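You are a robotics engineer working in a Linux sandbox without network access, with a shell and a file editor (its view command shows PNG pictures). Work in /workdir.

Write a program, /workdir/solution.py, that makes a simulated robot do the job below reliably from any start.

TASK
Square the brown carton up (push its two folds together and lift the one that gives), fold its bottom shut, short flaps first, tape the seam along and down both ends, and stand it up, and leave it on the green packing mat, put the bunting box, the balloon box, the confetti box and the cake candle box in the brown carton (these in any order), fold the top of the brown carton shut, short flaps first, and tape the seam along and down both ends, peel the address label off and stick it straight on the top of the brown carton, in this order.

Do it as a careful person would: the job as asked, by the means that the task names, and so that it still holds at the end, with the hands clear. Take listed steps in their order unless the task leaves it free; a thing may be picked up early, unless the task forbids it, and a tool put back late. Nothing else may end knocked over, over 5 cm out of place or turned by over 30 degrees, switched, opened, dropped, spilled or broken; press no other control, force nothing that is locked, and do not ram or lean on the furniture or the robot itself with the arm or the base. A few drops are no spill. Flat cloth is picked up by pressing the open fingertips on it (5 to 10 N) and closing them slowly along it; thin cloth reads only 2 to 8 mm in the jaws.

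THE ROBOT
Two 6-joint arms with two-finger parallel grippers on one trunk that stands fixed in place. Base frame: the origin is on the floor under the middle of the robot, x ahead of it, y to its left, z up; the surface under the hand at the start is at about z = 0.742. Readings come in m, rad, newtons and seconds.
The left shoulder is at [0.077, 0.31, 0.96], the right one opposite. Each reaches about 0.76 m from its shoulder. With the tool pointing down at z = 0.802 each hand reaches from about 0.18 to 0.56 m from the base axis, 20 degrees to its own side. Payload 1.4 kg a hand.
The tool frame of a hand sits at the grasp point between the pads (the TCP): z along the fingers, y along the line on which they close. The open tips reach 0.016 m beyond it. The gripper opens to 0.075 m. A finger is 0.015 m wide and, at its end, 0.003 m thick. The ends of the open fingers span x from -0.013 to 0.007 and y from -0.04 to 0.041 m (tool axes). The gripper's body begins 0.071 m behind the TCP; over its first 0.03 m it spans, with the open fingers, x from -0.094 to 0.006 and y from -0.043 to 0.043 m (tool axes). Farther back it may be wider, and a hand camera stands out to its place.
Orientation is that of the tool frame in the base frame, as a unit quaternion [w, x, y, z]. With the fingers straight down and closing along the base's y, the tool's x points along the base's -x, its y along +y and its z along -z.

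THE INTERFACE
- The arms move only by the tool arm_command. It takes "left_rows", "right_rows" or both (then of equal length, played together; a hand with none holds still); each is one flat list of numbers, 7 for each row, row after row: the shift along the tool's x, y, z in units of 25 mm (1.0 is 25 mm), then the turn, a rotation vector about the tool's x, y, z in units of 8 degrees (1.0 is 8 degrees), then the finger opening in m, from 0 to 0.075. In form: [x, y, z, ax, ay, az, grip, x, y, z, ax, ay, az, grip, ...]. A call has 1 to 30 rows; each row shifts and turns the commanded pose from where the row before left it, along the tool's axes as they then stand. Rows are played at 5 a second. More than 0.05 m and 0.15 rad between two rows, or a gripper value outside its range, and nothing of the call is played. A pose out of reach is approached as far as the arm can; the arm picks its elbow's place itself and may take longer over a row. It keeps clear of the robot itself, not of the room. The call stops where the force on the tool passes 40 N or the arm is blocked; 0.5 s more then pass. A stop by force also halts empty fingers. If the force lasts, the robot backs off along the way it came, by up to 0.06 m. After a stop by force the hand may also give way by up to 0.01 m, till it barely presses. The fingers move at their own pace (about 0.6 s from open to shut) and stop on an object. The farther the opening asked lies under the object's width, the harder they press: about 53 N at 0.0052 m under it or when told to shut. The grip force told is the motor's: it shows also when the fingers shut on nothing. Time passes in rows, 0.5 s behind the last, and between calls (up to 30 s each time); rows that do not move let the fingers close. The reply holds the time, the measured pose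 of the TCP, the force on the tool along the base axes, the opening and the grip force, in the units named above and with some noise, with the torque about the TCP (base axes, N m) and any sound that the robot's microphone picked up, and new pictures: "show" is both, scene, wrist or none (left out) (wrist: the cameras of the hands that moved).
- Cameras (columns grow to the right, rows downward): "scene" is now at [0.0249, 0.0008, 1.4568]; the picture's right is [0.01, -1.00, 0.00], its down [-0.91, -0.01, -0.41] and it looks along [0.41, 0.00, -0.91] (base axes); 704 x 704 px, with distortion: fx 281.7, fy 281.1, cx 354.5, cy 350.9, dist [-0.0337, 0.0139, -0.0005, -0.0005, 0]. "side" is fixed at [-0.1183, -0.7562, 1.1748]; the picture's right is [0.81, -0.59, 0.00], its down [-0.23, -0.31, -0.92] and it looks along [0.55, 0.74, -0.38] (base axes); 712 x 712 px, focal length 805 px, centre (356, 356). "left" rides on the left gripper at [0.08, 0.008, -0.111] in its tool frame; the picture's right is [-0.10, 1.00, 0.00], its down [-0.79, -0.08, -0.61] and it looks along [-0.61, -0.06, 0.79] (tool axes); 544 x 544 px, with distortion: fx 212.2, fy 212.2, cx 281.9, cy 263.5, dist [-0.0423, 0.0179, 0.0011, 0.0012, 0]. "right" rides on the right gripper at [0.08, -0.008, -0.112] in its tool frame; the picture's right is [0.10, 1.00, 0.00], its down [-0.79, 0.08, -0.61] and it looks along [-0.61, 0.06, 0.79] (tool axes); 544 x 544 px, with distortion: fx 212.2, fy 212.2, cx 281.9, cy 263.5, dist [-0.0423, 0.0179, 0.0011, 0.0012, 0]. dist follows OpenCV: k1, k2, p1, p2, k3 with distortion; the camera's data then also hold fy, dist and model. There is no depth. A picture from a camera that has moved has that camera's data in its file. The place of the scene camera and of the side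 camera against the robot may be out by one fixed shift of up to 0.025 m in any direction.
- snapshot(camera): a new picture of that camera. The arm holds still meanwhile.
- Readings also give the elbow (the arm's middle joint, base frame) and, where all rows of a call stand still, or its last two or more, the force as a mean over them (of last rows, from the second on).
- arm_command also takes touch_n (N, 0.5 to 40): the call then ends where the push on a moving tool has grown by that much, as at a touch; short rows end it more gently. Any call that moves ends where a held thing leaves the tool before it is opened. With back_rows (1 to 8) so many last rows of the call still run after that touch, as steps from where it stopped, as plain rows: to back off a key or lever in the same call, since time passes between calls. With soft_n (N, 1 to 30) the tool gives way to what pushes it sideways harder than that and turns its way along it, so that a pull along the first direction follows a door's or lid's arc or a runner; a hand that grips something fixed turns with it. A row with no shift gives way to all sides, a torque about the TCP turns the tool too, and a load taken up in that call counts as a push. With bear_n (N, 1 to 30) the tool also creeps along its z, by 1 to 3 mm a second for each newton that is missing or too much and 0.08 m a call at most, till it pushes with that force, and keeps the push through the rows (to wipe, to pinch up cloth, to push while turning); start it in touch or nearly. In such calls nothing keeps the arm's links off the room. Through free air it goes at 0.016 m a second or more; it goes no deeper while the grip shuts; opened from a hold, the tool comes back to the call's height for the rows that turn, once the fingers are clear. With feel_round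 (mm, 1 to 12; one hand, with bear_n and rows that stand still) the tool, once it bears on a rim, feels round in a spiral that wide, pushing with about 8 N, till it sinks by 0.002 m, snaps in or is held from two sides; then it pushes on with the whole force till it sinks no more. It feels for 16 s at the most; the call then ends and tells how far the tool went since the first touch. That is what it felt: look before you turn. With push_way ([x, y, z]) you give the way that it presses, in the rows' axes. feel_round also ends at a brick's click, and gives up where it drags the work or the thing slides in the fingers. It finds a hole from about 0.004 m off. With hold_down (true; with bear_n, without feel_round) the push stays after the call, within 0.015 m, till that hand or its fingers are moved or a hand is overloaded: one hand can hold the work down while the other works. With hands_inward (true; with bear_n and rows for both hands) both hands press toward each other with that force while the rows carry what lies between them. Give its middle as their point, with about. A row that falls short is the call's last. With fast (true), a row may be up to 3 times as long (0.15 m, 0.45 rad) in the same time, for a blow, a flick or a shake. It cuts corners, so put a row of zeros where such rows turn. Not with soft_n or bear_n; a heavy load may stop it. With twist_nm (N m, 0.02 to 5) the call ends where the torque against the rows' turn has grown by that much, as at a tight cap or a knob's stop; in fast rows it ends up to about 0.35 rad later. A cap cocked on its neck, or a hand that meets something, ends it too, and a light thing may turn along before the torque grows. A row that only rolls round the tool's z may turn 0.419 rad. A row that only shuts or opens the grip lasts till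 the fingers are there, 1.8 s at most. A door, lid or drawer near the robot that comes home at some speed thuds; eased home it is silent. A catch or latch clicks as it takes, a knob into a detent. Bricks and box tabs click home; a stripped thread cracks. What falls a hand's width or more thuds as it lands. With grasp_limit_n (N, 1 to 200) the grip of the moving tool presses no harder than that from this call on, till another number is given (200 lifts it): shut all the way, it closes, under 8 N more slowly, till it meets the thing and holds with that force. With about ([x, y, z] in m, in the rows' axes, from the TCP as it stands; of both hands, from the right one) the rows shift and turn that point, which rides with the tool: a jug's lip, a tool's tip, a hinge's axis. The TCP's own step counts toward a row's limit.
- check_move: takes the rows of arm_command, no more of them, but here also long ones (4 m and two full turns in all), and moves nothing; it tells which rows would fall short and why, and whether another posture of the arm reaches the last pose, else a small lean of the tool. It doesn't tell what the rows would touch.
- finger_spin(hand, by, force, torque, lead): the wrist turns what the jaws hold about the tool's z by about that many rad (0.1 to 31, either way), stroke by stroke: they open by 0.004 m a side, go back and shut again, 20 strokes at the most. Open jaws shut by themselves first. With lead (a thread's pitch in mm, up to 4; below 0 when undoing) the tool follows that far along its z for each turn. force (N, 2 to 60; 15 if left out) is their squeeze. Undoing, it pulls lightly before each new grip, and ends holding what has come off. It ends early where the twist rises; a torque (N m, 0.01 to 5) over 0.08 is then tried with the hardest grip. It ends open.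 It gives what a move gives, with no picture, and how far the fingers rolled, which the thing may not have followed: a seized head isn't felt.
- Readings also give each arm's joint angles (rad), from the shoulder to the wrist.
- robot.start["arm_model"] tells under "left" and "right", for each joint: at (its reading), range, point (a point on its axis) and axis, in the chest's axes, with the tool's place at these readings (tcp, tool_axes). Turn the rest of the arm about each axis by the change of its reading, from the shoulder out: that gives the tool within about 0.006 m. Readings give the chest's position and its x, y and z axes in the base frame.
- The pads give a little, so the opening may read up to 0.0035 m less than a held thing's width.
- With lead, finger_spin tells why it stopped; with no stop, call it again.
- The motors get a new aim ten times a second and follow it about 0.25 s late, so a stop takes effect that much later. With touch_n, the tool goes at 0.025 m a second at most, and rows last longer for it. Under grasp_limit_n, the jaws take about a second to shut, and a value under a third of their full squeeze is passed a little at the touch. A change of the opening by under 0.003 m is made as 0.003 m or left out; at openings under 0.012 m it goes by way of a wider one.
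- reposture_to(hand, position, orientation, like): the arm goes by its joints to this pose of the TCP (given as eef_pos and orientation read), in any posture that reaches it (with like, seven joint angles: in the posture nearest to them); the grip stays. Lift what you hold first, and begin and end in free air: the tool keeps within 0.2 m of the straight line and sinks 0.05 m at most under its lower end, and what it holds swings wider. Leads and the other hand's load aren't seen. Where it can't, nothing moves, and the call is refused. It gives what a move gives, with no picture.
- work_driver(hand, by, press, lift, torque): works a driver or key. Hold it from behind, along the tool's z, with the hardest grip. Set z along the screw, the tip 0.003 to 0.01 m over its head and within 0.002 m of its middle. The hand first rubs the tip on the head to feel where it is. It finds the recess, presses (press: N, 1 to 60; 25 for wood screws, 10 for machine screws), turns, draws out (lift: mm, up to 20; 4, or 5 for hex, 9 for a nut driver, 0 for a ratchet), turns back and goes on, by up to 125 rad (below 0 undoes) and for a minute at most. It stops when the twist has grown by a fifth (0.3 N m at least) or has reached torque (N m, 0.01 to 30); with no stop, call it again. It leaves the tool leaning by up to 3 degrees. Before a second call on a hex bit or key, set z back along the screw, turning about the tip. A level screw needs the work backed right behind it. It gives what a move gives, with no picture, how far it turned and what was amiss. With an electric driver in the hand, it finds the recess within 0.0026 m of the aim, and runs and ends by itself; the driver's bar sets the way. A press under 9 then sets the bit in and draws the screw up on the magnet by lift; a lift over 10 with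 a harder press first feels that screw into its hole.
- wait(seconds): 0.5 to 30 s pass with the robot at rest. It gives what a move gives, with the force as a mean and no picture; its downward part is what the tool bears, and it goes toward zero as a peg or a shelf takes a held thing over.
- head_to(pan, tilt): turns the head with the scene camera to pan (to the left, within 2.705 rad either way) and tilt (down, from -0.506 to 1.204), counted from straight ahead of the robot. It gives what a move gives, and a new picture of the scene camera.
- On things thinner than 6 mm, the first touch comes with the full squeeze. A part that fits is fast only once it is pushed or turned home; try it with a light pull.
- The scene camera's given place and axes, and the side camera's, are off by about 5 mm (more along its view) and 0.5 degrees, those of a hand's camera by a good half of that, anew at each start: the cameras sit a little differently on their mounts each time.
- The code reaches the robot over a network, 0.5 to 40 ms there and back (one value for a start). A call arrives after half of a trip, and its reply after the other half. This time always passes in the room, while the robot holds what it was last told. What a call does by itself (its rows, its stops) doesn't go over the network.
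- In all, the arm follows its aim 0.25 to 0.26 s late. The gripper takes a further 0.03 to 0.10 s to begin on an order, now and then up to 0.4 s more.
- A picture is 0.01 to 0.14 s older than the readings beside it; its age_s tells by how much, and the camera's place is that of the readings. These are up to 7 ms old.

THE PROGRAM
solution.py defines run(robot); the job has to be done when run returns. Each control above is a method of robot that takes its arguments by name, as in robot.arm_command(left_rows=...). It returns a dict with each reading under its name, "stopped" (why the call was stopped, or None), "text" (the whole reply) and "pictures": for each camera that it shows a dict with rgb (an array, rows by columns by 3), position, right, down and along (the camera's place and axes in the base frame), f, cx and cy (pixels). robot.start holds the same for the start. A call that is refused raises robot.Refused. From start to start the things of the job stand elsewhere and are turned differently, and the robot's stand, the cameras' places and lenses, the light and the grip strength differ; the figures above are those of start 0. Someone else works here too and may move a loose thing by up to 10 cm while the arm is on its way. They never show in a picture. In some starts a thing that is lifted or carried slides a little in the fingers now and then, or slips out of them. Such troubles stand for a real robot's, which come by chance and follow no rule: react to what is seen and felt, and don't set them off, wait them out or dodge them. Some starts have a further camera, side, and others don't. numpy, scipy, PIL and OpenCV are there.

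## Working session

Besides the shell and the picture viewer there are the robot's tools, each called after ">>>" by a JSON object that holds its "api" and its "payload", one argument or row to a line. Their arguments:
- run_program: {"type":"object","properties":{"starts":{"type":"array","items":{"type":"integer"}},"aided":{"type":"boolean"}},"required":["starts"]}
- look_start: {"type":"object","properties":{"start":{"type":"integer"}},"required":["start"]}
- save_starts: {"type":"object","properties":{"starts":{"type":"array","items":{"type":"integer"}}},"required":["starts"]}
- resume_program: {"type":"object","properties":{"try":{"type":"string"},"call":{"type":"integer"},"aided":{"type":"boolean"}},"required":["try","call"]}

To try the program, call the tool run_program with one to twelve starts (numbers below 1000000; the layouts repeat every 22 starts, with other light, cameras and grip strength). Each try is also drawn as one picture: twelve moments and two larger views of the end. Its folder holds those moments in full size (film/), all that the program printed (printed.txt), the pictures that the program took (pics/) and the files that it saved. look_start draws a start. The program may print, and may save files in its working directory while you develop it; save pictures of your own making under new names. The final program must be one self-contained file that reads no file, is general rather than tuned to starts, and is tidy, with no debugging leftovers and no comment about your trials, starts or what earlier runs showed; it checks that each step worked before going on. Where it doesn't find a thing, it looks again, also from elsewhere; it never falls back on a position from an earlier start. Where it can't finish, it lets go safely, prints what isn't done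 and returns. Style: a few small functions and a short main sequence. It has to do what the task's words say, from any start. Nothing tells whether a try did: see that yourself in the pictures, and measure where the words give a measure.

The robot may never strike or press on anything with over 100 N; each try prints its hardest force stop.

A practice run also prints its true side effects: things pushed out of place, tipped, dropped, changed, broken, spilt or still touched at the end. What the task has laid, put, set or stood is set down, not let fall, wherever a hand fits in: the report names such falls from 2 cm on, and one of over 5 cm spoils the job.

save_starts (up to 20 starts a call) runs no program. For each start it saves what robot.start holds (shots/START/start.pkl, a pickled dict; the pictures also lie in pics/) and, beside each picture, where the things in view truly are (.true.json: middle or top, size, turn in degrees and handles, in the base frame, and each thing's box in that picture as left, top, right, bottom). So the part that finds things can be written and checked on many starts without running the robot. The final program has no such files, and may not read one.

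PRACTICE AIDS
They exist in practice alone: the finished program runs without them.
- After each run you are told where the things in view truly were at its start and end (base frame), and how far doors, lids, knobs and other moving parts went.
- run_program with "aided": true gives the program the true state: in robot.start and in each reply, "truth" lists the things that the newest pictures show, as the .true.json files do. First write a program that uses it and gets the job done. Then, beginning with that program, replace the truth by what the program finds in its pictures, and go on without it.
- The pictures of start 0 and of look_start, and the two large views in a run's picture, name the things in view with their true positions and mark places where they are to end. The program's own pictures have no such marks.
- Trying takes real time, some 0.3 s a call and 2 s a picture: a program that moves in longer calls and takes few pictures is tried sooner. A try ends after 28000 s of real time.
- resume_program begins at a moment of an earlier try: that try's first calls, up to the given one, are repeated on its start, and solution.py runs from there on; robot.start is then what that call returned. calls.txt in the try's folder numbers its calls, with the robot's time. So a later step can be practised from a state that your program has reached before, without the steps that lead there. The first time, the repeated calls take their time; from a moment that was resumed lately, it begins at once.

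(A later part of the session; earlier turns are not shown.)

```bash
cd /workdir; cat src/f_see.py src/f_watch.py
```

```text
# ---------------------------------------------------------------- fitting models to a picture

HUES = {"carton": (15, 41, 0.2), "red": (345, 372, 0.42), "bunting box": (315, 350, 0.14), "cake candle box": (200, 240, 0.25),
        "balloon box": (85, 142, 0.18), "confetti box": (43, 62, 0.35), "mat": (146, 178, 0.22)}
EDGES = np.array([a + (b - a) * np.linspace(0, 1, 13)[:, None] for a, b in product(CORNERS, CORNERS) if (b - a).sum() == abs(b - a).sum() == 2])


class View:
    """What a picture shows of colours and edges, but for the parts that the given balls hide."""

    def __init__(self, cam, hiding=()):
        self.cam, hidden = cam, np.zeros(cam.image.shape[:2], np.uint8)
        self.hue, self.strength, self.light = cv2.split(cv2.cvtColor(cv2.GaussianBlur(cam.image, (0, 0), 0.6), cv2.COLOR_RGB2HSV))
        for *p, radius in hiding:
            depth = (p - cam.p) @ cam.R[:, 2]
            if depth > 0.15:
                cv2.circle(hidden, cam.pixel(p).astype(int).tolist(), int(cam.f[0] * (radius + 0.012) / depth * 1.2), 1, -1)
        self.dark = (self.light < 0.53) & (self.strength < np.where(abs(self.hue - 235) < 45, 0.38, 0.15))
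        self.bare = hidden == 0
        shade = np.log(cv2.GaussianBlur(cam.image, (0, 0), 0.7) + 0.1)
        steep = np.hypot(cv2.Sobel(shade, -1, 1, 0), cv2.Sobel(shade, -1, 0, 1)).mean(2) / 8
        self.shade = shade.mean(2)
        self.edges = (steep / (steep + 0.08) - 0.2).astype(np.float32) * self.bare

    def coloured(self, name):
        if name == "dark":
            return self.dark & self.bare
        low, high, least = HUES[name]
        return ((self.hue - low) % 360 < high - low) & (self.strength > least) & ~self.dark & self.bare

    def patch(self, name, zone):
        """The convex outline, filled, of the largest patch of this colour within the zone, or None."""
        mask = self.coloured(name) & zone
        count, parts = cv2.connectedComponents(cv2.morphologyEx(mask.astype(np.uint8), cv2.MORPH_CLOSE, np.ones((5, 5))))
        sizes = np.bincount(parts[mask], minlength=count + 1)
        if sizes.max() < 40:
            return None
        outline = cv2.convexHull(cv2.findNonZero((parts == sizes.argmax()).astype(np.uint8)))
        return cv2.fillConvexPoly(np.zeros(mask.shape, np.uint8), outline, 1) > 0

    def votes(self, mask, unknown=False):
        return (np.where(mask, 1, -1) * (self.bare & ~(unknown & ~mask))).astype(np.float32)

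    def cover(self, votes, solids):
        """The sum of the votes under the outlines of these convex solids."""
        outlines = [cv2.convexHull((self.cam.pixel(points) * 16).clip(-1e5, 1e5).astype(np.int32)) for points in solids]
        every = np.vstack(outlines)[:, 0] // 16
        (left, top), (right, bottom) = np.maximum(every.min(0) - 1, 0), every.max(0).clip(0) + 3
        votes = votes[top:bottom, left:right]
        canvas = np.zeros(votes.shape, np.uint8)
        for outline in outlines if votes.size else ():
            cv2.fillConvexPoly(canvas, outline - np.int32([left, top]) * 16, 255, cv2.LINE_AA, 4)
        return float((canvas * votes).sum()) / 255

    def agreement(self, mask, solids):
        """The share that the mask and the outlines of these solids have in common, dark parts left aside."""
        votes = self.votes(mask, self.dark)
        return self.cover(np.maximum(votes, 0), solids) / max(1, (votes > 0).sum() - self.cover(np.minimum(votes, 0), solids))

    def along_edges(self, blocks):
        """How well the edges of these blocks, as far as they don't hide each other, lie on the picture's edges."""
        P = np.concatenate([block.points(EDGES[block.half[abs(EDGES[:, 0] - EDGES[:, 1]).argmax(1)] > 0.005]) for block in blocks])
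        uv, rays = self.cam.pixel(P), ((P[:, 1:] + P[:, :-1]) / 2 - self.cam.p).reshape(-1, 3)
        seen = np.ones(len(rays), bool)
        for block in blocks:
            d, eye = block.R.T @ rays.T + 1e-9, ((self.cam.p - block.p) @ block.R)[:, None]
            middle, half = -eye / d, block.half[:, None] / abs(d)
            enter = (middle - half).max(0)
            seen &= (enter > (middle + half).min(0)) | (enter > 0.999)
        values = np.nan_to_num(sample(self.edges, (uv[:, 1:] + uv[:, :-1]) / 2)) * np.linalg.norm(np.diff(uv, axis=1), axis=2)
        return float(values.ravel() @ seen)

    def fluting(self, flap):
        """How much the picture flickers along the flap's free edge, where the card's flutes show."""
        shades = sample(self.shade, self.cam.pixel(flap.points(Y + np.linspace(-0.9, 0.9, int(flap.half[0] / 0.002))[:, None] * X)))
        steps = np.nan_to_num(abs(np.diff(shades)))
        return float((steps / (steps + 0.08)).sum())

    def match(self, votes, blocks, weight=4):
        return self.cover(votes, [block.points(CORNERS) for block in blocks]) + weight * self.along_edges(blocks)


def search(score, spread, rounds=24, count=40):
    """The numbers, within some spreads of zero, that score best: each round draws new ones round the last round's best."""
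    chance, mean, cov = np.random.default_rng(0), np.zeros(len(spread)), np.diag(np.square(spread))
    for _ in range(rounds):
        tries = np.vstack([mean, chance.multivariate_normal(mean, cov, count)])
        best = tries[np.argsort([-score(x) for x in tries])[:count // 5]]
        mean, cov = best.mean(0), 0.6 * cov + 0.4 * (best - mean).T @ (best - mean) / len(best)
    return mean


def best_place(view, mask, height, score, yaws):
    """The point at this height and the axes that score best, starting from the middle of the mask."""
    p = view.cam.on_level(np.argwhere(mask).mean(0)[::-1], height)
    yaw = max(yaws * DEG, key=lambda yaw: score(p, rot(yaw * Z)))
    x = search(lambda x: score(p + (x[0], x[1], 0), rot((yaw + x[2]) * Z)), (0.008, 0.008, 0.12), 16, 30)
    return p + (x[0], x[1], 0), rot((yaw + x[2]) * Z)


# ---------------------------------------------------------------- finding the things

BOXES = {"cake candle box": V(0.085, 0.045, 0.022), "bunting box": V(0.1, 0.052, 0.03),
         "balloon box": V(0.08, 0.05, 0.036), "confetti box": V(0.07, 0.05, 0.035)}
FEEDER, LABEL, GUN_SIZE = V(0.118, 0.12, 0.075), V(0.114, 0.076), V(0.307, 0.125, 0.058)
BOARD_LEAN = 28 * DEG
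RING = np.array([(np.cos(a), np.sin(a), z) for a in np.arange(20) * np.pi / 10 for z in (-1, 1)])
GUN_PARTS = (CORNERS * (0.0624, 0.009, 0.013) + (-0.088, -0.0146, 0.0046), RING * (0.034, 0.034, 0) + (0.0363, 0.0106, 0.0264),
             RING * (0.0536, 0.0536, 0.024) + (0.0363, 0.0106, 0.0033))


class Gun(Block):
    """The tape gun on its side: x from the handle to the nose, y toward the roll."""

    def __init__(self, p, R):
        super().__init__(p, R, GUN_SIZE / 2)
        self.parts = [Block(p + R @ middle, R, half) for middle, half in (
            ((-0.088, -0.0175, 0), (0.066, 0.02, 0.022)), ((0.036, 0.01, 0), (0.054, 0.054, 0.029)), ((0.11, -0.035, 0), (0.045, 0.028, 0.029)))]

    def clearance(self, balls):
        return min(part.clearance(balls) for part in self.parts)


def table_zone(cam, mat, low=(-0.22, -0.66), high=(0.42, 0.66)):
    """The pixels that show this part of the table."""
    rows, columns = cam.image.shape[:2]
    rays = cam.ray(np.stack(np.meshgrid(np.arange(2.0, columns, 4), np.arange(2.0, rows, 4)), -1))
    P = (cam.p + rays * (mat[2] - cam.p[2]) / np.minimum(rays[..., 2:], -1e-3) - mat)[..., :2]
    return cv2.resize(((P > low) & (P < high)).all(2).astype(np.uint8), (columns, rows), interpolation=cv2.INTER_NEAREST) > 0


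def find_mat(cam):
    """The middle of the mat's top, going by the camera's given place, or None."""
    mask = View(cam).coloured("mat") & table_zone(cam, V(0.5, 0, TABLE_TOP), (-0.3, -0.45), (0.35, 0.45))
    P = cam.on_level(np.argwhere(cv2.erode(mask.astype(np.uint8), np.ones((2, 2))))[:, ::-1] - 0.5, MAT_TOP) if mask.sum() > 800 else []
    return np.percentile(P, (0.5, 99.5), axis=0).mean(0) if len(P) > 300 else None


def find_block(view, colour, size, zone, yaws=np.arange(-90, 90, 15), more=lambda block: []):
    """The block of this size and colour that lies on the table, or None; more gives further blocks that show their edges with it."""
    mask = view.patch(colour, zone)
    if mask is None:
        return None
    votes = view.votes(mask, view.dark)

    def score(p, R):
        block = Block(p, R, size / 2)
        return view.cover(votes, [block.points(CORNERS)]) + 4 * view.along_edges([block, *more(block)])

    block = Block(*best_place(view, mask, TABLE_TOP + size[2] / 2, score, yaws), size / 2)
    return block if view.agreement(mask, [block.points(CORNERS)]) > 0.5 else None


def label_on(feeder):
    return Block(feeder.points(V(-0.44, 0, 1.01)), feeder.R, V(*LABEL / 2, 0.0002))


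def find_feeder(view, zone):
    """The label feeder, its x along the label from the end that stands out, or None."""
    return find_block(view, "dark", FEEDER, zone, np.arange(-180, 180, 4), lambda feeder: [label_on(feeder)])


def reds_in(view, zone):
    return cv2.morphologyEx((view.coloured("red") & zone).astype(np.uint8), cv2.MORPH_OPEN, np.ones((3, 3))) > 0


def find_gun(view, zone):
    """The gun as it lies on its side, found by its red handle and hub and its roll of tape, or None."""
    red, origin = reds_in(view, zone), V(-0.03, -0.003, 0.012)
    if red.sum() < 100:
        return None
    reds, wholes = view.votes(view.coloured("red"), view.dark), view.votes(view.coloured("red") | view.coloured("carton"), view.dark)

    def score(p, R):
        handle, hub, roll = [p + (points - origin) @ R.T for points in GUN_PARTS]
        return view.cover(reds, [handle, hub]) + view.cover(wholes, [handle, roll])

    p, R = best_place(view, red, TABLE_TOP + GUN_SIZE[2] / 2 + origin[2], score, np.arange(-180, 180, 12))
    return Gun(p - R @ origin, R) if score(p, R) > 1.5 * red.sum() else None


def find_board(view, mat):
    """The board that leans behind the mat, placed by its brown drawings; without them, the room where it could be."""
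    brown = view.coloured("carton") & (view.strength > 0.27)
    _, parts, stats, _ = cv2.connectedComponentsWithStats(brown.astype(np.uint8))
    elsewhere = np.unique(parts[~table_zone(view.cam, mat, (0.165, -0.42), (1.2, 0.5)) | cv2.dilate(view.coloured("red").astype(np.uint8), np.ones((5, 5))) > 0])
    pixels = np.argwhere(~np.isin(parts, elsewhere) & (stats[parts, cv2.CC_STAT_AREA] > 30))[:, ::-1] * 1.0
    R, foot, width = rot(BOARD_LEAN * Y), mat + V(0.175, 0, 0), 0.26
    if len(pixels) > 300:
        foot[0] = np.percentile(view.cam.on_level(pixels, TABLE_TOP + 0.017)[:, 0], 0.5) - 0.012
        rays = view.cam.ray(pixels)
        across = view.cam.p[1] + rays[:, 1] * ((foot - view.cam.p) @ R[:, 0]) / (rays @ R[:, 0])
        foot[1], width = np.percentile(across, (1, 99)).mean(), 0.22
    return Block(foot + R @ V(0.01, 0, 0.15), R, V(0.01, width, 0.15))


def loose_flaps(carton):
    """The flaps whose angle a picture has to tell."""
    if abs(carton.R[2, 1]) < 0.5:
        return [(carton.facing(Z), TOP if carton.rigid else BOTTOM)]
    return [] if carton.shut(carton.upper) else [(wall, carton.upper) for wall in WALLS]


def fit_carton(view, votes, guess):
    """The carton near guess that fits the picture best, and its score."""
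    flaps, near, skewing = loose_flaps(guess), (guess.near, guess.upper), not guess.rigid
    trust = np.r_[0.14, [0.2] * len(flaps)]

    def varied(x):
        bent = {key: min(guess.flaps[key] + angle, (77 if key[0] in ("front", "back") else 91) * DEG) for key, angle in zip(flaps, x[4:])}
        carton = guess.but(skew=max(guess.skew + x[3] * skewing, 2 * DEG), flaps={**guess.flaps, **bent})
        return carton.placed(V(*(guess.middle[:2] + x[:2]), carton.middle[2]), rot(x[2] * Z) @ guess.R)

    def score(x):
        carton = varied(x)
        flutes = view.fluting(carton.flap(*near)) if len(flaps) > 1 else 0
        return view.match(votes, carton.blocks()) + 18 * flutes - 20 * np.log1p(np.square(x[3:] / trust)).sum()

    x = search(score, np.r_[0.009, 0.009, 0.05, trust], 14, 40)
    for n, key in enumerate(flaps):
        x = max([x] + [np.where(np.arange(len(x)) == 4 + n, angle - guess.flaps[key], x) for angle in np.arange(-40, 91, 3) * DEG], key=score)
    x = x + search(lambda step: score(x + step), np.r_[0.003, 0.003, 0.02, trust / 2.5], 16, 40)
    return varied(x), score(x)


# ---------------------------------------------------------------- keeping an eye on the table

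def head_view(rig):
    cam = Camera(rig.call("snapshot", camera="scene")["pictures"]["scene"])
    return View(cam.moved(rig.head_error, cam.p), np.vstack([hand.body(hand.pose) for hand in rig.hands]))


def other_views(rig):
    """Turn the head to one way after the other, and place each of its pictures by the mat."""
    for pan, tilt in ((0, 1.15), (0, 0.95), (0.3, 1.1), (-0.3, 1.1), (0, 1.1)):
        cam = Camera(rig.call("head_to", pan=pan, tilt=tilt)["pictures"]["scene"])
        if rig.mat is None:
            rig.mat = find_mat(cam)
            if rig.mat is None:
                continue
            calibrate(rig)
        fit = fit_to_mat(cam, rig.mat, cam.p, np.r_[[0.02] * 3, [0.012] * 3], rough=True)
        if fit is not None and rig.drawings is None:
            rig.head_error = fit[0]
        if rig.head_error is not None:
            yield head_view(rig)


def find_thing(view, mat, name):
    if name == "feeder":
        return find_feeder(view, table_zone(view.cam, mat, (-0.15, 0), (0.42, 0.66)))
    zone = table_zone(view.cam, mat)
    return find_gun(view, zone) if name == "gun" else find_block(view, name, BOXES[name], zone)


def still_there(view, mat, name, thing):
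    """How well the picture agrees with the thing lying where it did, from 0 to 1."""
    zone = table_zone(view.cam, thing.p, (-0.2, -0.2), (0.2, 0.2)) & table_zone(view.cam, mat)
    if name == "gun":
        return view.agreement(reds_in(view, zone), [thing.p + points @ thing.R.T for points in GUN_PARTS[:2]])
    mask = view.patch("dark" if name == "feeder" else name, zone)
    return 0.0 if mask is None else view.agreement(mask, [thing.points(CORNERS)])


def reach_for(rig, hand, name, pose, blocks):
    """Bring the hand over the pose in which it is to grip this thing, and make sure that the thing is still there."""
    rig.travel(hand, raised(pose, 0.06), blocks)
    rig.settle({hand: raised(pose, 0.045)}, within=0.002)
    share = still_there(View(rig.look(hand)), rig.mat, name, rig.things[name])
    wrist_log(rig, hand, name, share)  # DEV
    if share < 0.45:
        raise Failed(f"the {name} has moved")


def find_flat_carton(view, mat):
    flat, votes = Carton(V(0, 0, MAT_TOP + BOARD), LYING), view.votes(view.coloured("carton"))
    mask = view.patch("carton", table_zone(view.cam, mat, (-0.3, -0.3), (0.25, 0.3)))
    if mask is None:
        return None
    return flat.placed(*best_place(view, mask, flat.middle[2], lambda p, R: view.match(votes, flat.placed(p, R).blocks()), np.arange(-150, 30, 10)))


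def outline(cam, carton, rim):
    """The pixels that the carton covers, and so many more round it."""
    hull = cv2.convexHull(cam.pixel(np.vstack([block.points(CORNERS) for block in carton.blocks()])).astype(np.int32))
    return cv2.dilate(cv2.fillConvexPoly(np.zeros(cam.image.shape[:2], np.uint8), hull, 1), np.ones((2 * rim + 1,) * 2)) > 0


def on_board(cam, mask, board):
    rays = cam.ray(np.argwhere(mask)[:, ::-1] * 1.0) if mask.any() else np.zeros((0, 3))
    return cam.p + rays * (((board.points(-X) - cam.p) @ board.R[:, 0]) / (rays @ board.R[:, 0]))[:, None]


def survey(rig):
    """Find the mat, measure the hands and the head against it, and find the things."""
    rig.swing({hand: parked(hand) for hand in rig.hands})
    for view in other_views(rig):
        found = {name: find_thing(view, rig.mat, name) for name in [*BOXES, "gun", "feeder"] if name not in rig.things}
        rig.things.update({name: thing for name, thing in found.items() if thing}, board=find_board(view, rig.mat))
        rig.carton = find_flat_carton(view, rig.mat)
        if rig.carton and all(found.values()):
            drawn = view.coloured("carton") & ~outline(view.cam, rig.carton, 3) & table_zone(view.cam, rig.mat, (0.16, -0.42), (1.2, 0.5))
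            rig.drawings, rig.gun_home = on_board(view.cam, drawn, rig.things["board"]), rig.things["gun"]
            return
    raise Failed("not all things were found")


def carton_votes(rig, view):
    """For each pixel, 1 where it shows the carton, -1 where it doesn't, and 0 where it can't tell."""
    unknown = (view.dark | np.any([view.coloured(name) for name in BOXES], 0)).astype(np.uint8)
    if rig.carton.shut(TOP):
        cv2.fillConvexPoly(unknown, cv2.convexHull(view.cam.pixel(label_spot(rig.carton).points(CORNERS * 1.2)).astype(np.int32)), 1)
    other = np.zeros_like(unknown)
    columns, rows = view.cam.pixel(rig.drawings).round().astype(int).clip(0, V(*other.shape[::-1]).astype(int) - 1).T
    other[rows, columns] = 1
    if "gun" in rig.things:
        roll = view.cam.pixel(rig.things["gun"].p + GUN_PARTS[2] * 1.1 @ rig.things["gun"].R.T)
        cv2.fillConvexPoly(other, cv2.convexHull(roll.astype(np.int32)), 1)
    return view.votes(view.coloured("carton"), unknown > 0) * (cv2.dilate(other, np.ones((3, 3))) == 0)


def misfit(view, votes, carton):
    """The pixels that speak against the carton standing so, as a share of those that it covers."""
    solids = [block.points(CORNERS) for block in carton.blocks()]
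    brown, other = (cv2.erode((votes * sign > 0).astype(np.float32), np.ones((3, 3))) for sign in (1, -1))
    brown *= outline(view.cam, carton, 25)
    return (view.cover(other, solids) + brown.sum() - view.cover(brown, solids)) / max(view.cover(abs(votes), solids), 1)


def confirm(rig, carton):
    """Make sure that the carton still stands where it was seen."""
    view = head_view(rig)
    wrong = misfit(view, carton_votes(rig, view), carton)
    say('   confirm %.3f' % wrong)  # DEV
    if wrong > 0.09:
        raise Failed("the carton has moved")


def shows_tape(view, carton):
    """Whether a strip of stronger colour runs along the whole seam."""
    spots = carton.top + np.linspace(-0.09, 0.09, 10)[:, None, None] * carton.seam + V(-0.01, 0.01, -0.06, 0.06)[:, None] * cross(Z, carton.seam)
    strength = sample(view.strength, view.cam.pixel(spots))
    say('   tape', strength.T[:, ::3].ravel().round(2))  # DEV
    return (strength[:, :2].mean(1) > np.median(strength[:, 2:]) + 0.1).mean() > 0.85


def label_spot(carton):
    """The label as it is to lie: on the near half of the top, along the seam."""
    return Block(carton.top + 0.033 * cross(Z, carton.seam), rot(bearing(carton.seam) * Z), V(*LABEL / 2, 0.0002))


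def shows_label(view, label):
    """Whether it is mostly white there, but for the end that may stand out over an edge."""
    uv = view.cam.pixel(label.points(np.array(list(product(np.linspace(-0.3, 0.8, 12), np.linspace(-0.8, 0.8, 9), [0])))))
    white = (sample(view.strength, uv) < 0.17) & (sample(view.light, uv) > 0.65)
    say('   label share %.2f' % white.mean())  # DEV
    return white.mean() > 0.6


def follow_things(rig, view):
    """Find again those things on the table that no longer lie where they did, unless an arm hides them."""
    for name in [*BOXES, "gun", "feeder"]:
        if name in rig.things and view.cover((~view.bare).astype(np.float32), [rig.things[name].points(CORNERS)]) > 60:
            continue
        if name not in rig.stowed and (name not in rig.things or still_there(view, rig.mat, name, rig.things[name]) < 0.72):
            thing = find_thing(view, rig.mat, name)
            say('   refind', name, name in rig.things and (still_there(view, rig.mat, name, rig.things[name]), rig.things[name].p), thing and (still_there(view, rig.mat, name, thing), thing.p))  # DEV
            if thing and still_there(view, rig.mat, name, thing) > 0.6:
                rig.things[name] = thing


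def tipped(carton):
    """The carton as it would lie or stand if it had tipped over toward the robot or away from it."""
    for angle in (np.pi / 2, -np.pi / 2):
        fallen = carton.placed(carton.middle, rot(carton.seam * angle) @ carton.R)
        lowest = min(block.points(CORNERS)[:, 2].min() for block in fallen.blocks())
        yield fallen.but(p=fallen.p + (MAT_TOP - lowest) * Z)


def anywhere(view, votes, guess):
    """Of all turns of the guess, each moved onto the largest brown patch, the one that fits best."""
    mask = view.patch("carton", (votes > 0) & table_zone(view.cam, guess.middle, (-0.3, -0.35), (0.3, 0.35)))
    if mask is None:
        return guess

    def moved(turn):
        carton = guess.placed(guess.middle, rot(turn * Z) @ guess.R)
        here, there = (view.cam.on_level(np.argwhere(part).mean(0)[::-1], guess.middle[2]) for part in (outline(view.cam, carton, 0), mask))
        return carton.but(p=carton.p + there - here)

    return max(map(moved, np.arange(-84, 85, 6) * DEG), key=lambda carton: view.match(votes, carton.blocks()))


def best_fit(view, votes, expected, before):
    """The carton that the picture shows: as expected, as before, tipped over, or any of these elsewhere."""
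    fits = [fit_carton(view, votes, expected)]
    if misfit(view, votes, fits[0][0]) > 0.02 or not fits[0][0].like(expected, 0.03, 8 * DEG):
        guesses = [expected] + [before] * (not (before.like(expected, 0.01) and abs(before.skew - expected.skew) < 0.2))
        if expected.skew > 60 * DEG and abs(before.R[2] @ expected.R[2]) > 0.5:
            guesses += tipped(before)
        fits += [fit_carton(view, votes, start) for start in guesses[1:] + [anywhere(view, votes, guess) for guess in guesses]]
    return max(fits, key=lambda fit: fit[1])[0]


def see(rig, expected, before):
    """Look how the carton stands now, with other turns of the head where it doesn't show plainly."""
    for view in joined([head_view(rig)], other_views(rig)):
        follow_things(rig, view)
        votes = carton_votes(rig, view)
        rig.carton = best_fit(view, votes, expected, before)
        seen_log(rig, view, votes, expected, before, rig.carton)  # DEV
        if misfit(view, votes, rig.carton) < 0.06:
            return rig.carton
        expected, before = rig.carton, expected
    raise Failed("the carton doesn't show as it should")
```

```bash
cd /workdir; cat src/h_square.py src/i_flaps.py
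```

```text
# ---------------------------------------------------------------- squaring the carton up

def raise_flap(rig, carton):
    """Slip a fingertip between the two layers and bend the upper flap up, to bare the lower one."""
    u, v, _ = carton.R.T
    yaw, things = bearing(v) / DEG, list(rig.things.values())

    def lift(R):
        arc = [pushing(low_tip(carton.spot(0.085, -0.0365 - FLAP * np.cos(a), 0.003 + FLAP * np.sin(a)), R, OPEN),
                       5 * (np.cos(a) * Z + np.sin(a) * v) * (a > 0)) for a in np.linspace(0, 60, 7) * DEG]
        return [low_tip(carton.spot(0.085, along, 0.003), R, OPEN) for along in (-0.137, -0.12)] + arc

    def plan(hand, holder):
        path = choose(hand, [lift(lean(yaw - hand.s * turn, pitch, camera * hand.s)) for camera in (90, -90) for pitch in (38, 32, 45)
                             for turn in (10, 0, 20, -10, 30, -20, 40, 50, 60, 70)], things, enough=0.02)
        holds = [[tips(carton.spot(0.09 - holder.s * 0.055, -0.02, 0.01), R)]
                 for R in leanings(holder, carton.middle, turns=(20, 40, 60, 0, 80), pitches=(60, 50, 45))]
        return hand, path, holder, choose(holder, [way * len(path) for way in holds], things, bodies(hand, path), enough=0.015)[0]

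    hands = rig.hands[::-1] if yaw > -15 else rig.hands
    try:
        hand, path, holder, hold = plan(*hands)
    except Failed:
        hand, path, holder, hold = plan(*hands[::-1])
    rig.travel(holder, raised(hold, 0.03), carton.blocks())
    rig.travel(hand, raised(path[0], 0.03), carton.blocks())
    confirm(rig, carton)
    rig.move({holder: [hold, pushing(hold, -16 * Z)], hand: [raised(path[0], 0.008)]}, speed=0.08)
    for height in (0, 0.0016, -0.0016, 0.0032):
        rig.settle({hand: raised(path[0], height)}, within=0.0007)
        rig.move({hand: [raised(path[1], height)]}, speed=0.03, rest=1)
        if hand.force @ v > -7:
            break
    else:
        raise Failed("the fingertip finds no gap under the flap")
    rig.move({hand: [raised(pose, height) for pose in path[2:]]}, speed=0.07, rest=1)
    rig.move({hand: [(path[-1][0] - 0.04 * v + 0.02 * Z, *path[-1][1:3])], holder: [hold, raised(hold, 0.06)]}, speed=0.1)
    return carton.but(flaps={**carton.flaps, ("back", BOTTOM): -32 * DEG})


def shift(rig, carton, goal):
    """Draw the lying carton over the mat, by its raised flap, to lie like goal."""
    along, flap = np.clip((carton.middle - carton.wall("back").p) @ carton.seam, -0.05, 0.05), ("back", BOTTOM)
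    bent = {**carton.flaps, flap: min(carton.flaps[flap], -42 * DEG)}
    steps = turning(carton.but(flaps=bent), goal.but(flaps=bent), 0, carton.middle[2] + 0.012)
    lead(rig, *take_flap(rig, [carton, *steps[1:]], *flap, rig.hands, lambda hand: [(along, 0.056, swing) for swing in (0, 20, -20, 40, -40, 60, -60)],
                         carton.flaps[flap] - bent[flap]))
    return goal


def upend(rig, carton, goal):
    """Stand the lying carton up like goal, by the upper one of the flaps that point toward the robot."""
    name, steps = carton.facing(Z), turning(carton, goal, 90 * DEG, rig.mat[2] + 0.17)
    dip = max(0.0, carton.flaps[name, goal.upper] + 28 * DEG)
    lead(rig, *take_flap(rig, steps[:1] + steps[1 + int(dip / 0.2):], name, goal.upper, rig.hands,
                         lambda hand: [(hand.s * (LONG / 2 - 0.02), 0.045, swing) for swing in (80, 65, 95, 50) if dip < 0.15]
                         + [(hand.s * along, 0.058, swing) for along in (0.03, 0) for swing in (45, 55, 35)], dip))
    return goal


def fold_walls(rig, carton, angle):
    """Hold the lower layer down, push the free fold toward the other and lift it along its arc up to angle."""
    left, right = rig.hands
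    (u, v, _), things = carton.R.T, list(rig.things.values())
    flat = carton.skew < 20 * DEG
    pins = [tips(carton.spot(0.074 if flat else -0.035, -0.098, 0.001), lean(bearing(v) / DEG - turn, 38, 90))
            for turn in ((15, 10, 20) if flat else (5, 15, 25))]
    before, pin = choose(left, [[backed(pin, 0.055), pin] for pin in pins], things, enough=0.015)

    def on_wall(a, R, off=0.0):
        along, out = u * np.cos(a) + Z * np.sin(a), u * np.sin(a) - Z * np.cos(a)
        return tips(carton.spot(LONG / 2, 0, 0) + along * 0.135 + out * (0.006 + off), R)

    def arc(R):
        angles = np.linspace(max(carton.skew, 8 * DEG), angle, 12)
        start = [tips(carton.spot(0.275, 0, -0.0005), R), pushing(tips(carton.spot(0.249, 0, -0.0005), R), -4 * u)]
        if not flat:
            start = [raised(on_wall(carton.skew, R, 0.01), -0.0)] * 2
            start[0] = (start[0][0] + 0.04 * u, R, 0.0)
        return start + [pushing(on_wall(a, R), 3.5 * (Z * np.cos(a) - u * np.sin(a))) for a in angles]

    path = choose(right, [arc(rot(Z * turn * DEG) @ frame(-Z * np.sin(pitch * DEG) - u * np.cos(pitch * DEG), -v))
                          for pitch in ((50, 45) if flat else (35, 40)) for turn in (0, -20, -40)], things, bodies(left, [pin]))
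    rig.travel(right, raised(path[0], 0.02), carton.blocks())
    rig.travel(left, before, carton.blocks())
    rig.move({left: [raised(pin, 0.005), pin, pushing(pin, -15 * Z + 3 * v)]}, speed=0.08)
    rig.settle({right: path[0]})
    rig.move({right: path[1:]}, speed=0.07, rest=1)
    tell(rig, 'folded')  # DEV
    back = np.linspace(angle, max(angle - 72 * DEG, 15 * DEG), 7)
    rig.move({right: [on_wall(a, path[0][1]) for a in back] + [(on_wall(back[-1], path[0][1])[0] + 0.05 * u, path[0][1])]}, speed=0.1)
    rig.move({left: [pin, raised(pin, 0.005), before]}, speed=0.1)
    return carton.but(skew=angle - 57 * DEG)


def squeeze(rig, steps, spot):
    """Take the carton through the steps between two fingertips that press on its end walls, at this spot from its middle."""
    carton, things = steps[0], list(rig.things.values())

    def pressing(hand, share, turn, pitch):
        way = []
        for step in steps:
            inward = -hand.s * step.seam
            p = step.middle + step.R @ carton.R.T @ spot - inward * (LONG / 2 + BOARD + 0.002)
            z = lean(bearing(inward) / DEG + np.clip(hand.s * turn + share * (90 - bearing(step.seam) / DEG), -45, 45), pitch)[:, 2]
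            way.append(pushing(tips(p, frame(z, hand.s * unit(cross(z, inward)) - 0.5 * inward)), 13 * inward + 0.5 * Z))
        return [(way[0][0] - 0.03 * unit(way[0][3]), *way[0][1:3]), *way, (way[-1][0] - 0.03 * unit(way[-1][3]), *way[-1][1:3])]

    def along(first, last, **options):
        rig.move({hand: path[first:last] for hand, path in paths.items()}, speed=0.05, **options)
        if max(hand.force @ unit(path[last - 1][3]) for hand, path in paths.items()) > -5:
            raise Failed("the carton isn't between the hands")

    paths = {hand: choose(hand, [pressing(hand, *way) for way in product((0, 0.5, 1), (22, 28, 16), (25, 32, 45))], things) for hand in rig.hands}
    for hand in rig.hands:
        rig.travel(hand, paths[hand][0], carton.blocks())
    rig.settle({hand: path[0] for hand, path in paths.items()}, within=0.002)
    confirm(rig, carton)
    rig.move({hand: [path[1][:3]] for hand, path in paths.items()}, speed=0.05)
    along(1, 2, rest=1)
    tell(rig, 'squeezed')  # DEV
    along(2, 3, rest=3)
    tell(rig, 'hanging')  # DEV
    along(3, len(steps) + 1, rest=1)
    tell(rig, 'down')  # DEV
    rig.move({hand: [path[-2][:3], path[-1]] for hand, path in paths.items()}, speed=0.05)
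    return steps[-1]


def carry(rig, carton, goal):
    """Move the shut carton to stand like goal."""
    return squeeze(rig, turning(carton, goal, 0, carton.middle[2] + 0.003), 0.015 * Z)


def lay_over(rig, carton, goal):
    """Lay the carton, which stands on its open flaps, on its far wall like goal.

    Held near its upper near edge, it hangs aslant, and comes down on that wall."""
    edge = goal.flap(goal.facing(-Z), TOP)
    edge = edge.p + edge.R[:, 1] * FLAP / 2
    steps = [goal.placed(edge + rot(-a * goal.seam) @ (goal.middle - edge) + lift * Z, rot(-a * goal.seam) @ goal.R)
             for a, lift in zip(V(40, 40, 30, 20, 10, 0) * DEG, (0.015, 0, 0, 0, 0, 0))]
    return squeeze(rig, [carton, *steps], 0.048 * cross(Z, carton.seam) + 0.027 * Z)


# ---------------------------------------------------------------- folding the flaps

def standing(heading, end):
    """The axes of a carton that stands with this end up and its seam along heading."""
    u = -level(heading)
    return np.column_stack([u, end * Z, cross(u, end * Z)])


def on_flap(carton, name, angle, R, aside, radius=0.055, off=0.0):
    """The pose in which the shut fingertips hold this upper flap at angle, from outside."""
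    crease, out, inward = carton.on_flap(name, carton.upper, angle)
    torque = np.clip(0.5 * (angle - carton.flaps[name, carton.upper]), 0, 0.27) * (off == 0)
    return pushing(tips(crease + aside + out * radius - inward * (BOARD / 2 + 0.003 + off), R), inward * torque / radius)


def spread(rig, carton):
    """Bend both long flaps outward at once, so that they leave room for the boxes and the short flaps."""
    s, right, shares = carton.seam, rig.right, np.linspace(0, 1, 6)
    near, far = (carton.flaps[name, carton.upper] * (1 - shares) - last * DEG * shares for name, last in ((carton.near, 33), (carton.far, 36)))
    left, bend = take_flap(rig, [carton.folded(carton.near, a) for a in [*near, *near[-2:-5:-1]]], carton.near, carton.upper, [rig.left],
                           lambda hand: [(along, 0.058, swing) for along in (0.05, 0.06) for swing in (45, 35, 55, 25)])

    def push(R, along):
        def at(a, off):
            crease, out, inward = carton.on_flap(carton.far, carton.upper, a)
            return pushing(tips(crease + along * s + out * 0.06 + inward * (BOARD / 2 + 0.003 + off), R), inward * max(-8, 30 * (a - far[0])))
        return [raised(at(far[0], 0.02), 0.04)[:3], at(far[0], 0.02), *[at(a, 0) for a in far]]

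    path = choose(right, [push(lean(bearing(s) / DEG - 90 + turn, pitch), along) for along in (0, -0.03) for turn in (0, 20) for pitch in (45, 55, 35)],
                  [carton.flap(name, carton.upper) for name in WALLS if name != carton.far], bodies(left, bend[:1] * 2 + bend[:6]), enough=0.012)
    answers = [pushing(pose, other[3] * (-1, -1, 0.6)) for pose, other in zip(bend[1:6], path[3:])]
    rig.travel(right, path[0], carton.blocks())
    rig.move({right: path[1:3]}, speed=0.08)
    rig.move({left: answers, right: path[3:]}, speed=0.06, turn=0.5, rest=3)
    tell(rig, 'spread')  # DEV
    rig.move({left: bend[6:-1], right: [pose[:3] for pose in path[-2:-5:-1]]}, speed=0.08, turn=0.5)
    rig.move({right: path[1::-1]}, speed=0.1)
    lead(rig, left, bend[-2:])
    return carton.folded(carton.near, -12 * DEG).folded(carton.far, -12 * DEG)


def stroke(rig, carton, hand, last, insets, hold, lever):
    """Push this hand's short flap in up to the angle last, at one of these distances from the near wall.

    The fingertips rub along the flap so that they draw the walls square for it.
    The other hand, in the pose hold, answers the level part of the push lever times over."""
    s, square, holder = carton.seam, carton.but(skew=90 * DEG), rig.other(hand)
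    name, yaw = carton.facing(hand.s * s), bearing(-hand.s * s) / DEG
    blocks = [*rig.things.values(), *[square.flap(wall, carton.upper) for wall in ("front", "back")]]
    first = carton.flaps[name, carton.upper]
    lagging = (carton.wall(carton.far).p - carton.wall(carton.near).p) @ s * hand.s > 0
    radii = (0.056, 0.056, 0.064, 0.052) if lagging else (0.06, 0.06, 0.054, 0.052)

    def arc(turn, steepest, inset):
        def at(now, a, off=0.0):
            across = now.wall(name).R[:, 0] * np.sign(now.wall(name).R[0, 0])
            R = lean(yaw + hand.s * turn, np.interp(a / DEG, (70, 120), (35, steepest)))
            return on_flap(now, name, a, R, across * (inset - WIDE / 2), np.interp(a / DEG, (0, 60, 90, 112), radii), off)
        return [at(carton, first, 0.025), at(carton, first, 0.001), *[at(square, a) for a in np.linspace(first + 0.15, last, 9)]]

    path = choose(hand, [arc(*way) for way in product((0, 15, 30), (58, 50), insets)], blocks, [holder.body(holder.pose)], enough=0.006)
    rig.travel(hand, path[0][:3], carton.blocks())
    rig.settle({hand: path[0][:3]}, within=0.002)
    answers = [pushing(hold, hold[3] - lever * pose[3] * (1, 1, 0) * (pose[3] @ s * hand.s < 0)) for pose in path[1:]]
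    rig.move({hand: path[1:], holder: answers}, speed=0.06, turn=0.5, rest=1)
    rig.move({hand: [pose[:3] for pose in path[-2:-7:-1]] + [backed(raised(path[-6], 0.015), 0.04)], holder: [hold]}, speed=0.12)
    return carton.folded(name, min(last - 29 * DEG, 72 * DEG))


def fold_right(rig, carton):
    """Fold the right short flap while the left hand holds the near flap.

    A first stroke creases it close to the held corner, where the push can't shear the walls."""
    left, hold = take_near_flap(rig, [carton], [rig.left])
    carton = stroke(rig, carton, rig.right, 55 * DEG, (0.035, 0.043), pushing(hold[0], -2 * Z), 1)
    carton = stroke(rig, carton, rig.right, 120 * DEG, (0.075, 0.09), pushing(hold[0], -2 * Z), 1)
    lead(rig, left, hold)
    return carton


def fold_left(rig, carton):
    """Fold the left short flap, while the right hand straddles its wall and holds its flap down in the carton, which locks it square.

    On its way down, the right hand drags the walls square against the left one, so that its flap's corner passes the far wall."""
    s, right = carton.seam, rig.right
    crease = carton.on_flap(carton.facing(-s), carton.upper)[0] + 0.03 * cross(Z, s)

    def straddle(R):
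        way = [tips(crease + along * s + height * Z, R, 0.056) for along, height in ((0.009, 0.048), (0.009, 0.026), (0.013, 0.006), (0.013, -0.008))]
        return [*way, pushing(tips(crease + 0.023 * s - 0.026 * Z, R, 0.05), -5 * Z)]

    path = choose(right, [straddle(lean(bearing(s) / DEG - 90, pitch)) for pitch in (85, 75, 95, 67)],
                  [carton.flap(wall, carton.upper) for wall in ("front", "back")], enough=0.006)
    left, hold = take_near_flap(rig, [carton], [rig.left])
    rig.travel(right, path[0], carton.blocks())
    rig.settle({right: path[0]}, within=0.002)
    for drag in (np.interp(carton.skew / DEG, (84, 88), (5.5, 3)) + V(0, 1.5, -1.5))[:, None] * s:
        rig.move({right: [path[1], pushing(path[2], drag), pushing(path[3], drag)], left: [hold[0], pushing(hold[0], -drag)]}, speed=0.04, rest=1)
        say('   straddle', '%.0f' % ((right.pose[0] - path[3][0])[2] * 1000), right.force, left.force)  # DEV
        tell(rig, 'dragged')  # DEV
        if right.pose[0][2] < path[3][0][2] + 0.009:
            break
    else:
        raise Failed("the right flap doesn't go down")
    rig.move({right: path[-1:], left: hold[:1]}, speed=0.06)
    lead(rig, left, hold)
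    tell(rig, 'braced')  # DEV
    carton = stroke(rig, carton, rig.left, 120 * DEG, (0.06, 0.075), path[-1], 1.4)
    rig.move({right: [path[3], path[0]]}, speed=0.1)
    return carton


def tuck(rig, carton):
    """Hold both short flaps down with the open right hand, and crease the near flap over them."""
    s, right = carton.seam, rig.right
    steps = [carton.folded(carton.near, a) for a in np.r_[np.linspace(carton.flaps[carton.near, carton.upper], 70 * DEG, 7), 42 * DEG]]
    left, fold = take_flap(rig, steps, carton.near, carton.upper, [rig.left],
                           lambda hand: [(LONG / 2 - 0.02, 0.056, swing) for swing in (85, 75, 95)])

    def press(beyond, pitch):
        spot, R = carton.middle + (TALL - BOARD) / 2 * Z + beyond * cross(s, Z), lean(bearing(s) / DEG - 90, pitch)
        return [tips(spot + 0.05 * Z, R, OPEN), pushing(tips(spot - 0.003 * Z, R, OPEN), -3.5 * Z)]

    path = choose(right, [press(*way) for way in product((0.03, 0.025, 0.02), (76, 72, 68, 65, 61, 58))],
                  [step.flap(wall, carton.upper) for step in steps for wall in ("front", "back")], bodies(left, fold[-3:-2]), enough=0.009)
    rig.travel(right, path[0], carton.blocks())
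    rig.settle({right: path[0]})
    rig.move({right: path[1:]}, speed=0.05, rest=1)
    tell(rig, 'pressed')  # DEV
    rig.move({left: fold[:-2]}, speed=0.08, turn=0.4, rest=10)
    tell(rig, 'tucked')  # DEV
    rig.move({right: path[:1]}, speed=0.1)
    lead(rig, left, fold[-2:])
    return steps[-1]


def fold_long(rig, carton):
    """Shut the near flap and then the far one, and leave the left hand's fingers on the two of them."""
    left, right = rig.hands
    s, things = carton.seam, list(rig.things.values())
    yaw = bearing(s) / DEG

    def arc(name, R, along):
        start = carton.flaps[name, carton.upper]
        return [on_flap(carton, name, start, R, along * s, 0.06, off=0.025)] + [
            on_flap(carton, name, a, R, along * s, 0.06) for a in np.linspace(start, 90 * DEG, int(4 - start / 0.3) + 5)]

    hook = choose(left, [arc(carton.far, lean(yaw - 180 + turn, pitch), LONG / 2 - 0.025)
                         for turn in (0, 10, 20) for pitch in (30, 22)], things)
    push = choose(right, [arc(carton.near, lean(yaw - 90 + turn, pitch), along)
                          for along in (0.0, -0.02) for turn in (25, 40, 10) for pitch in (50, 60)], things, bodies(left, hook), enough=0.012)
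    rig.travel(right, push[0][:3], carton.blocks())
    rig.move({right: push[1:] + [pushing(push[-1], -16 * Z)]}, speed=0.06, rest=1)
    carton = carton.folded(carton.near, 90 * DEG)
    rig.travel(left, hook[0][:3], carton.blocks())
    rig.move({left: hook[1:]}, speed=0.06, rest=1)
    tell(rig, 'long in')  # DEV
    hold = tips(carton.middle + (TALL / 2 + 0.005) * Z + (LONG / 2 - 0.025) * s, hook[0][1], 0.034)
    rig.move({left: [raised(hold, 0.003), pushing(hold, -12 * Z)]}, speed=0.02, rest=2)
    rig.move({right: [backed(push[-1], 0.06)]}, speed=0.1)
    return carton.but(skew=88 * DEG, flaps={**carton.flaps, **{(wall, carton.upper): 90 * DEG for wall in WALLS}})
```

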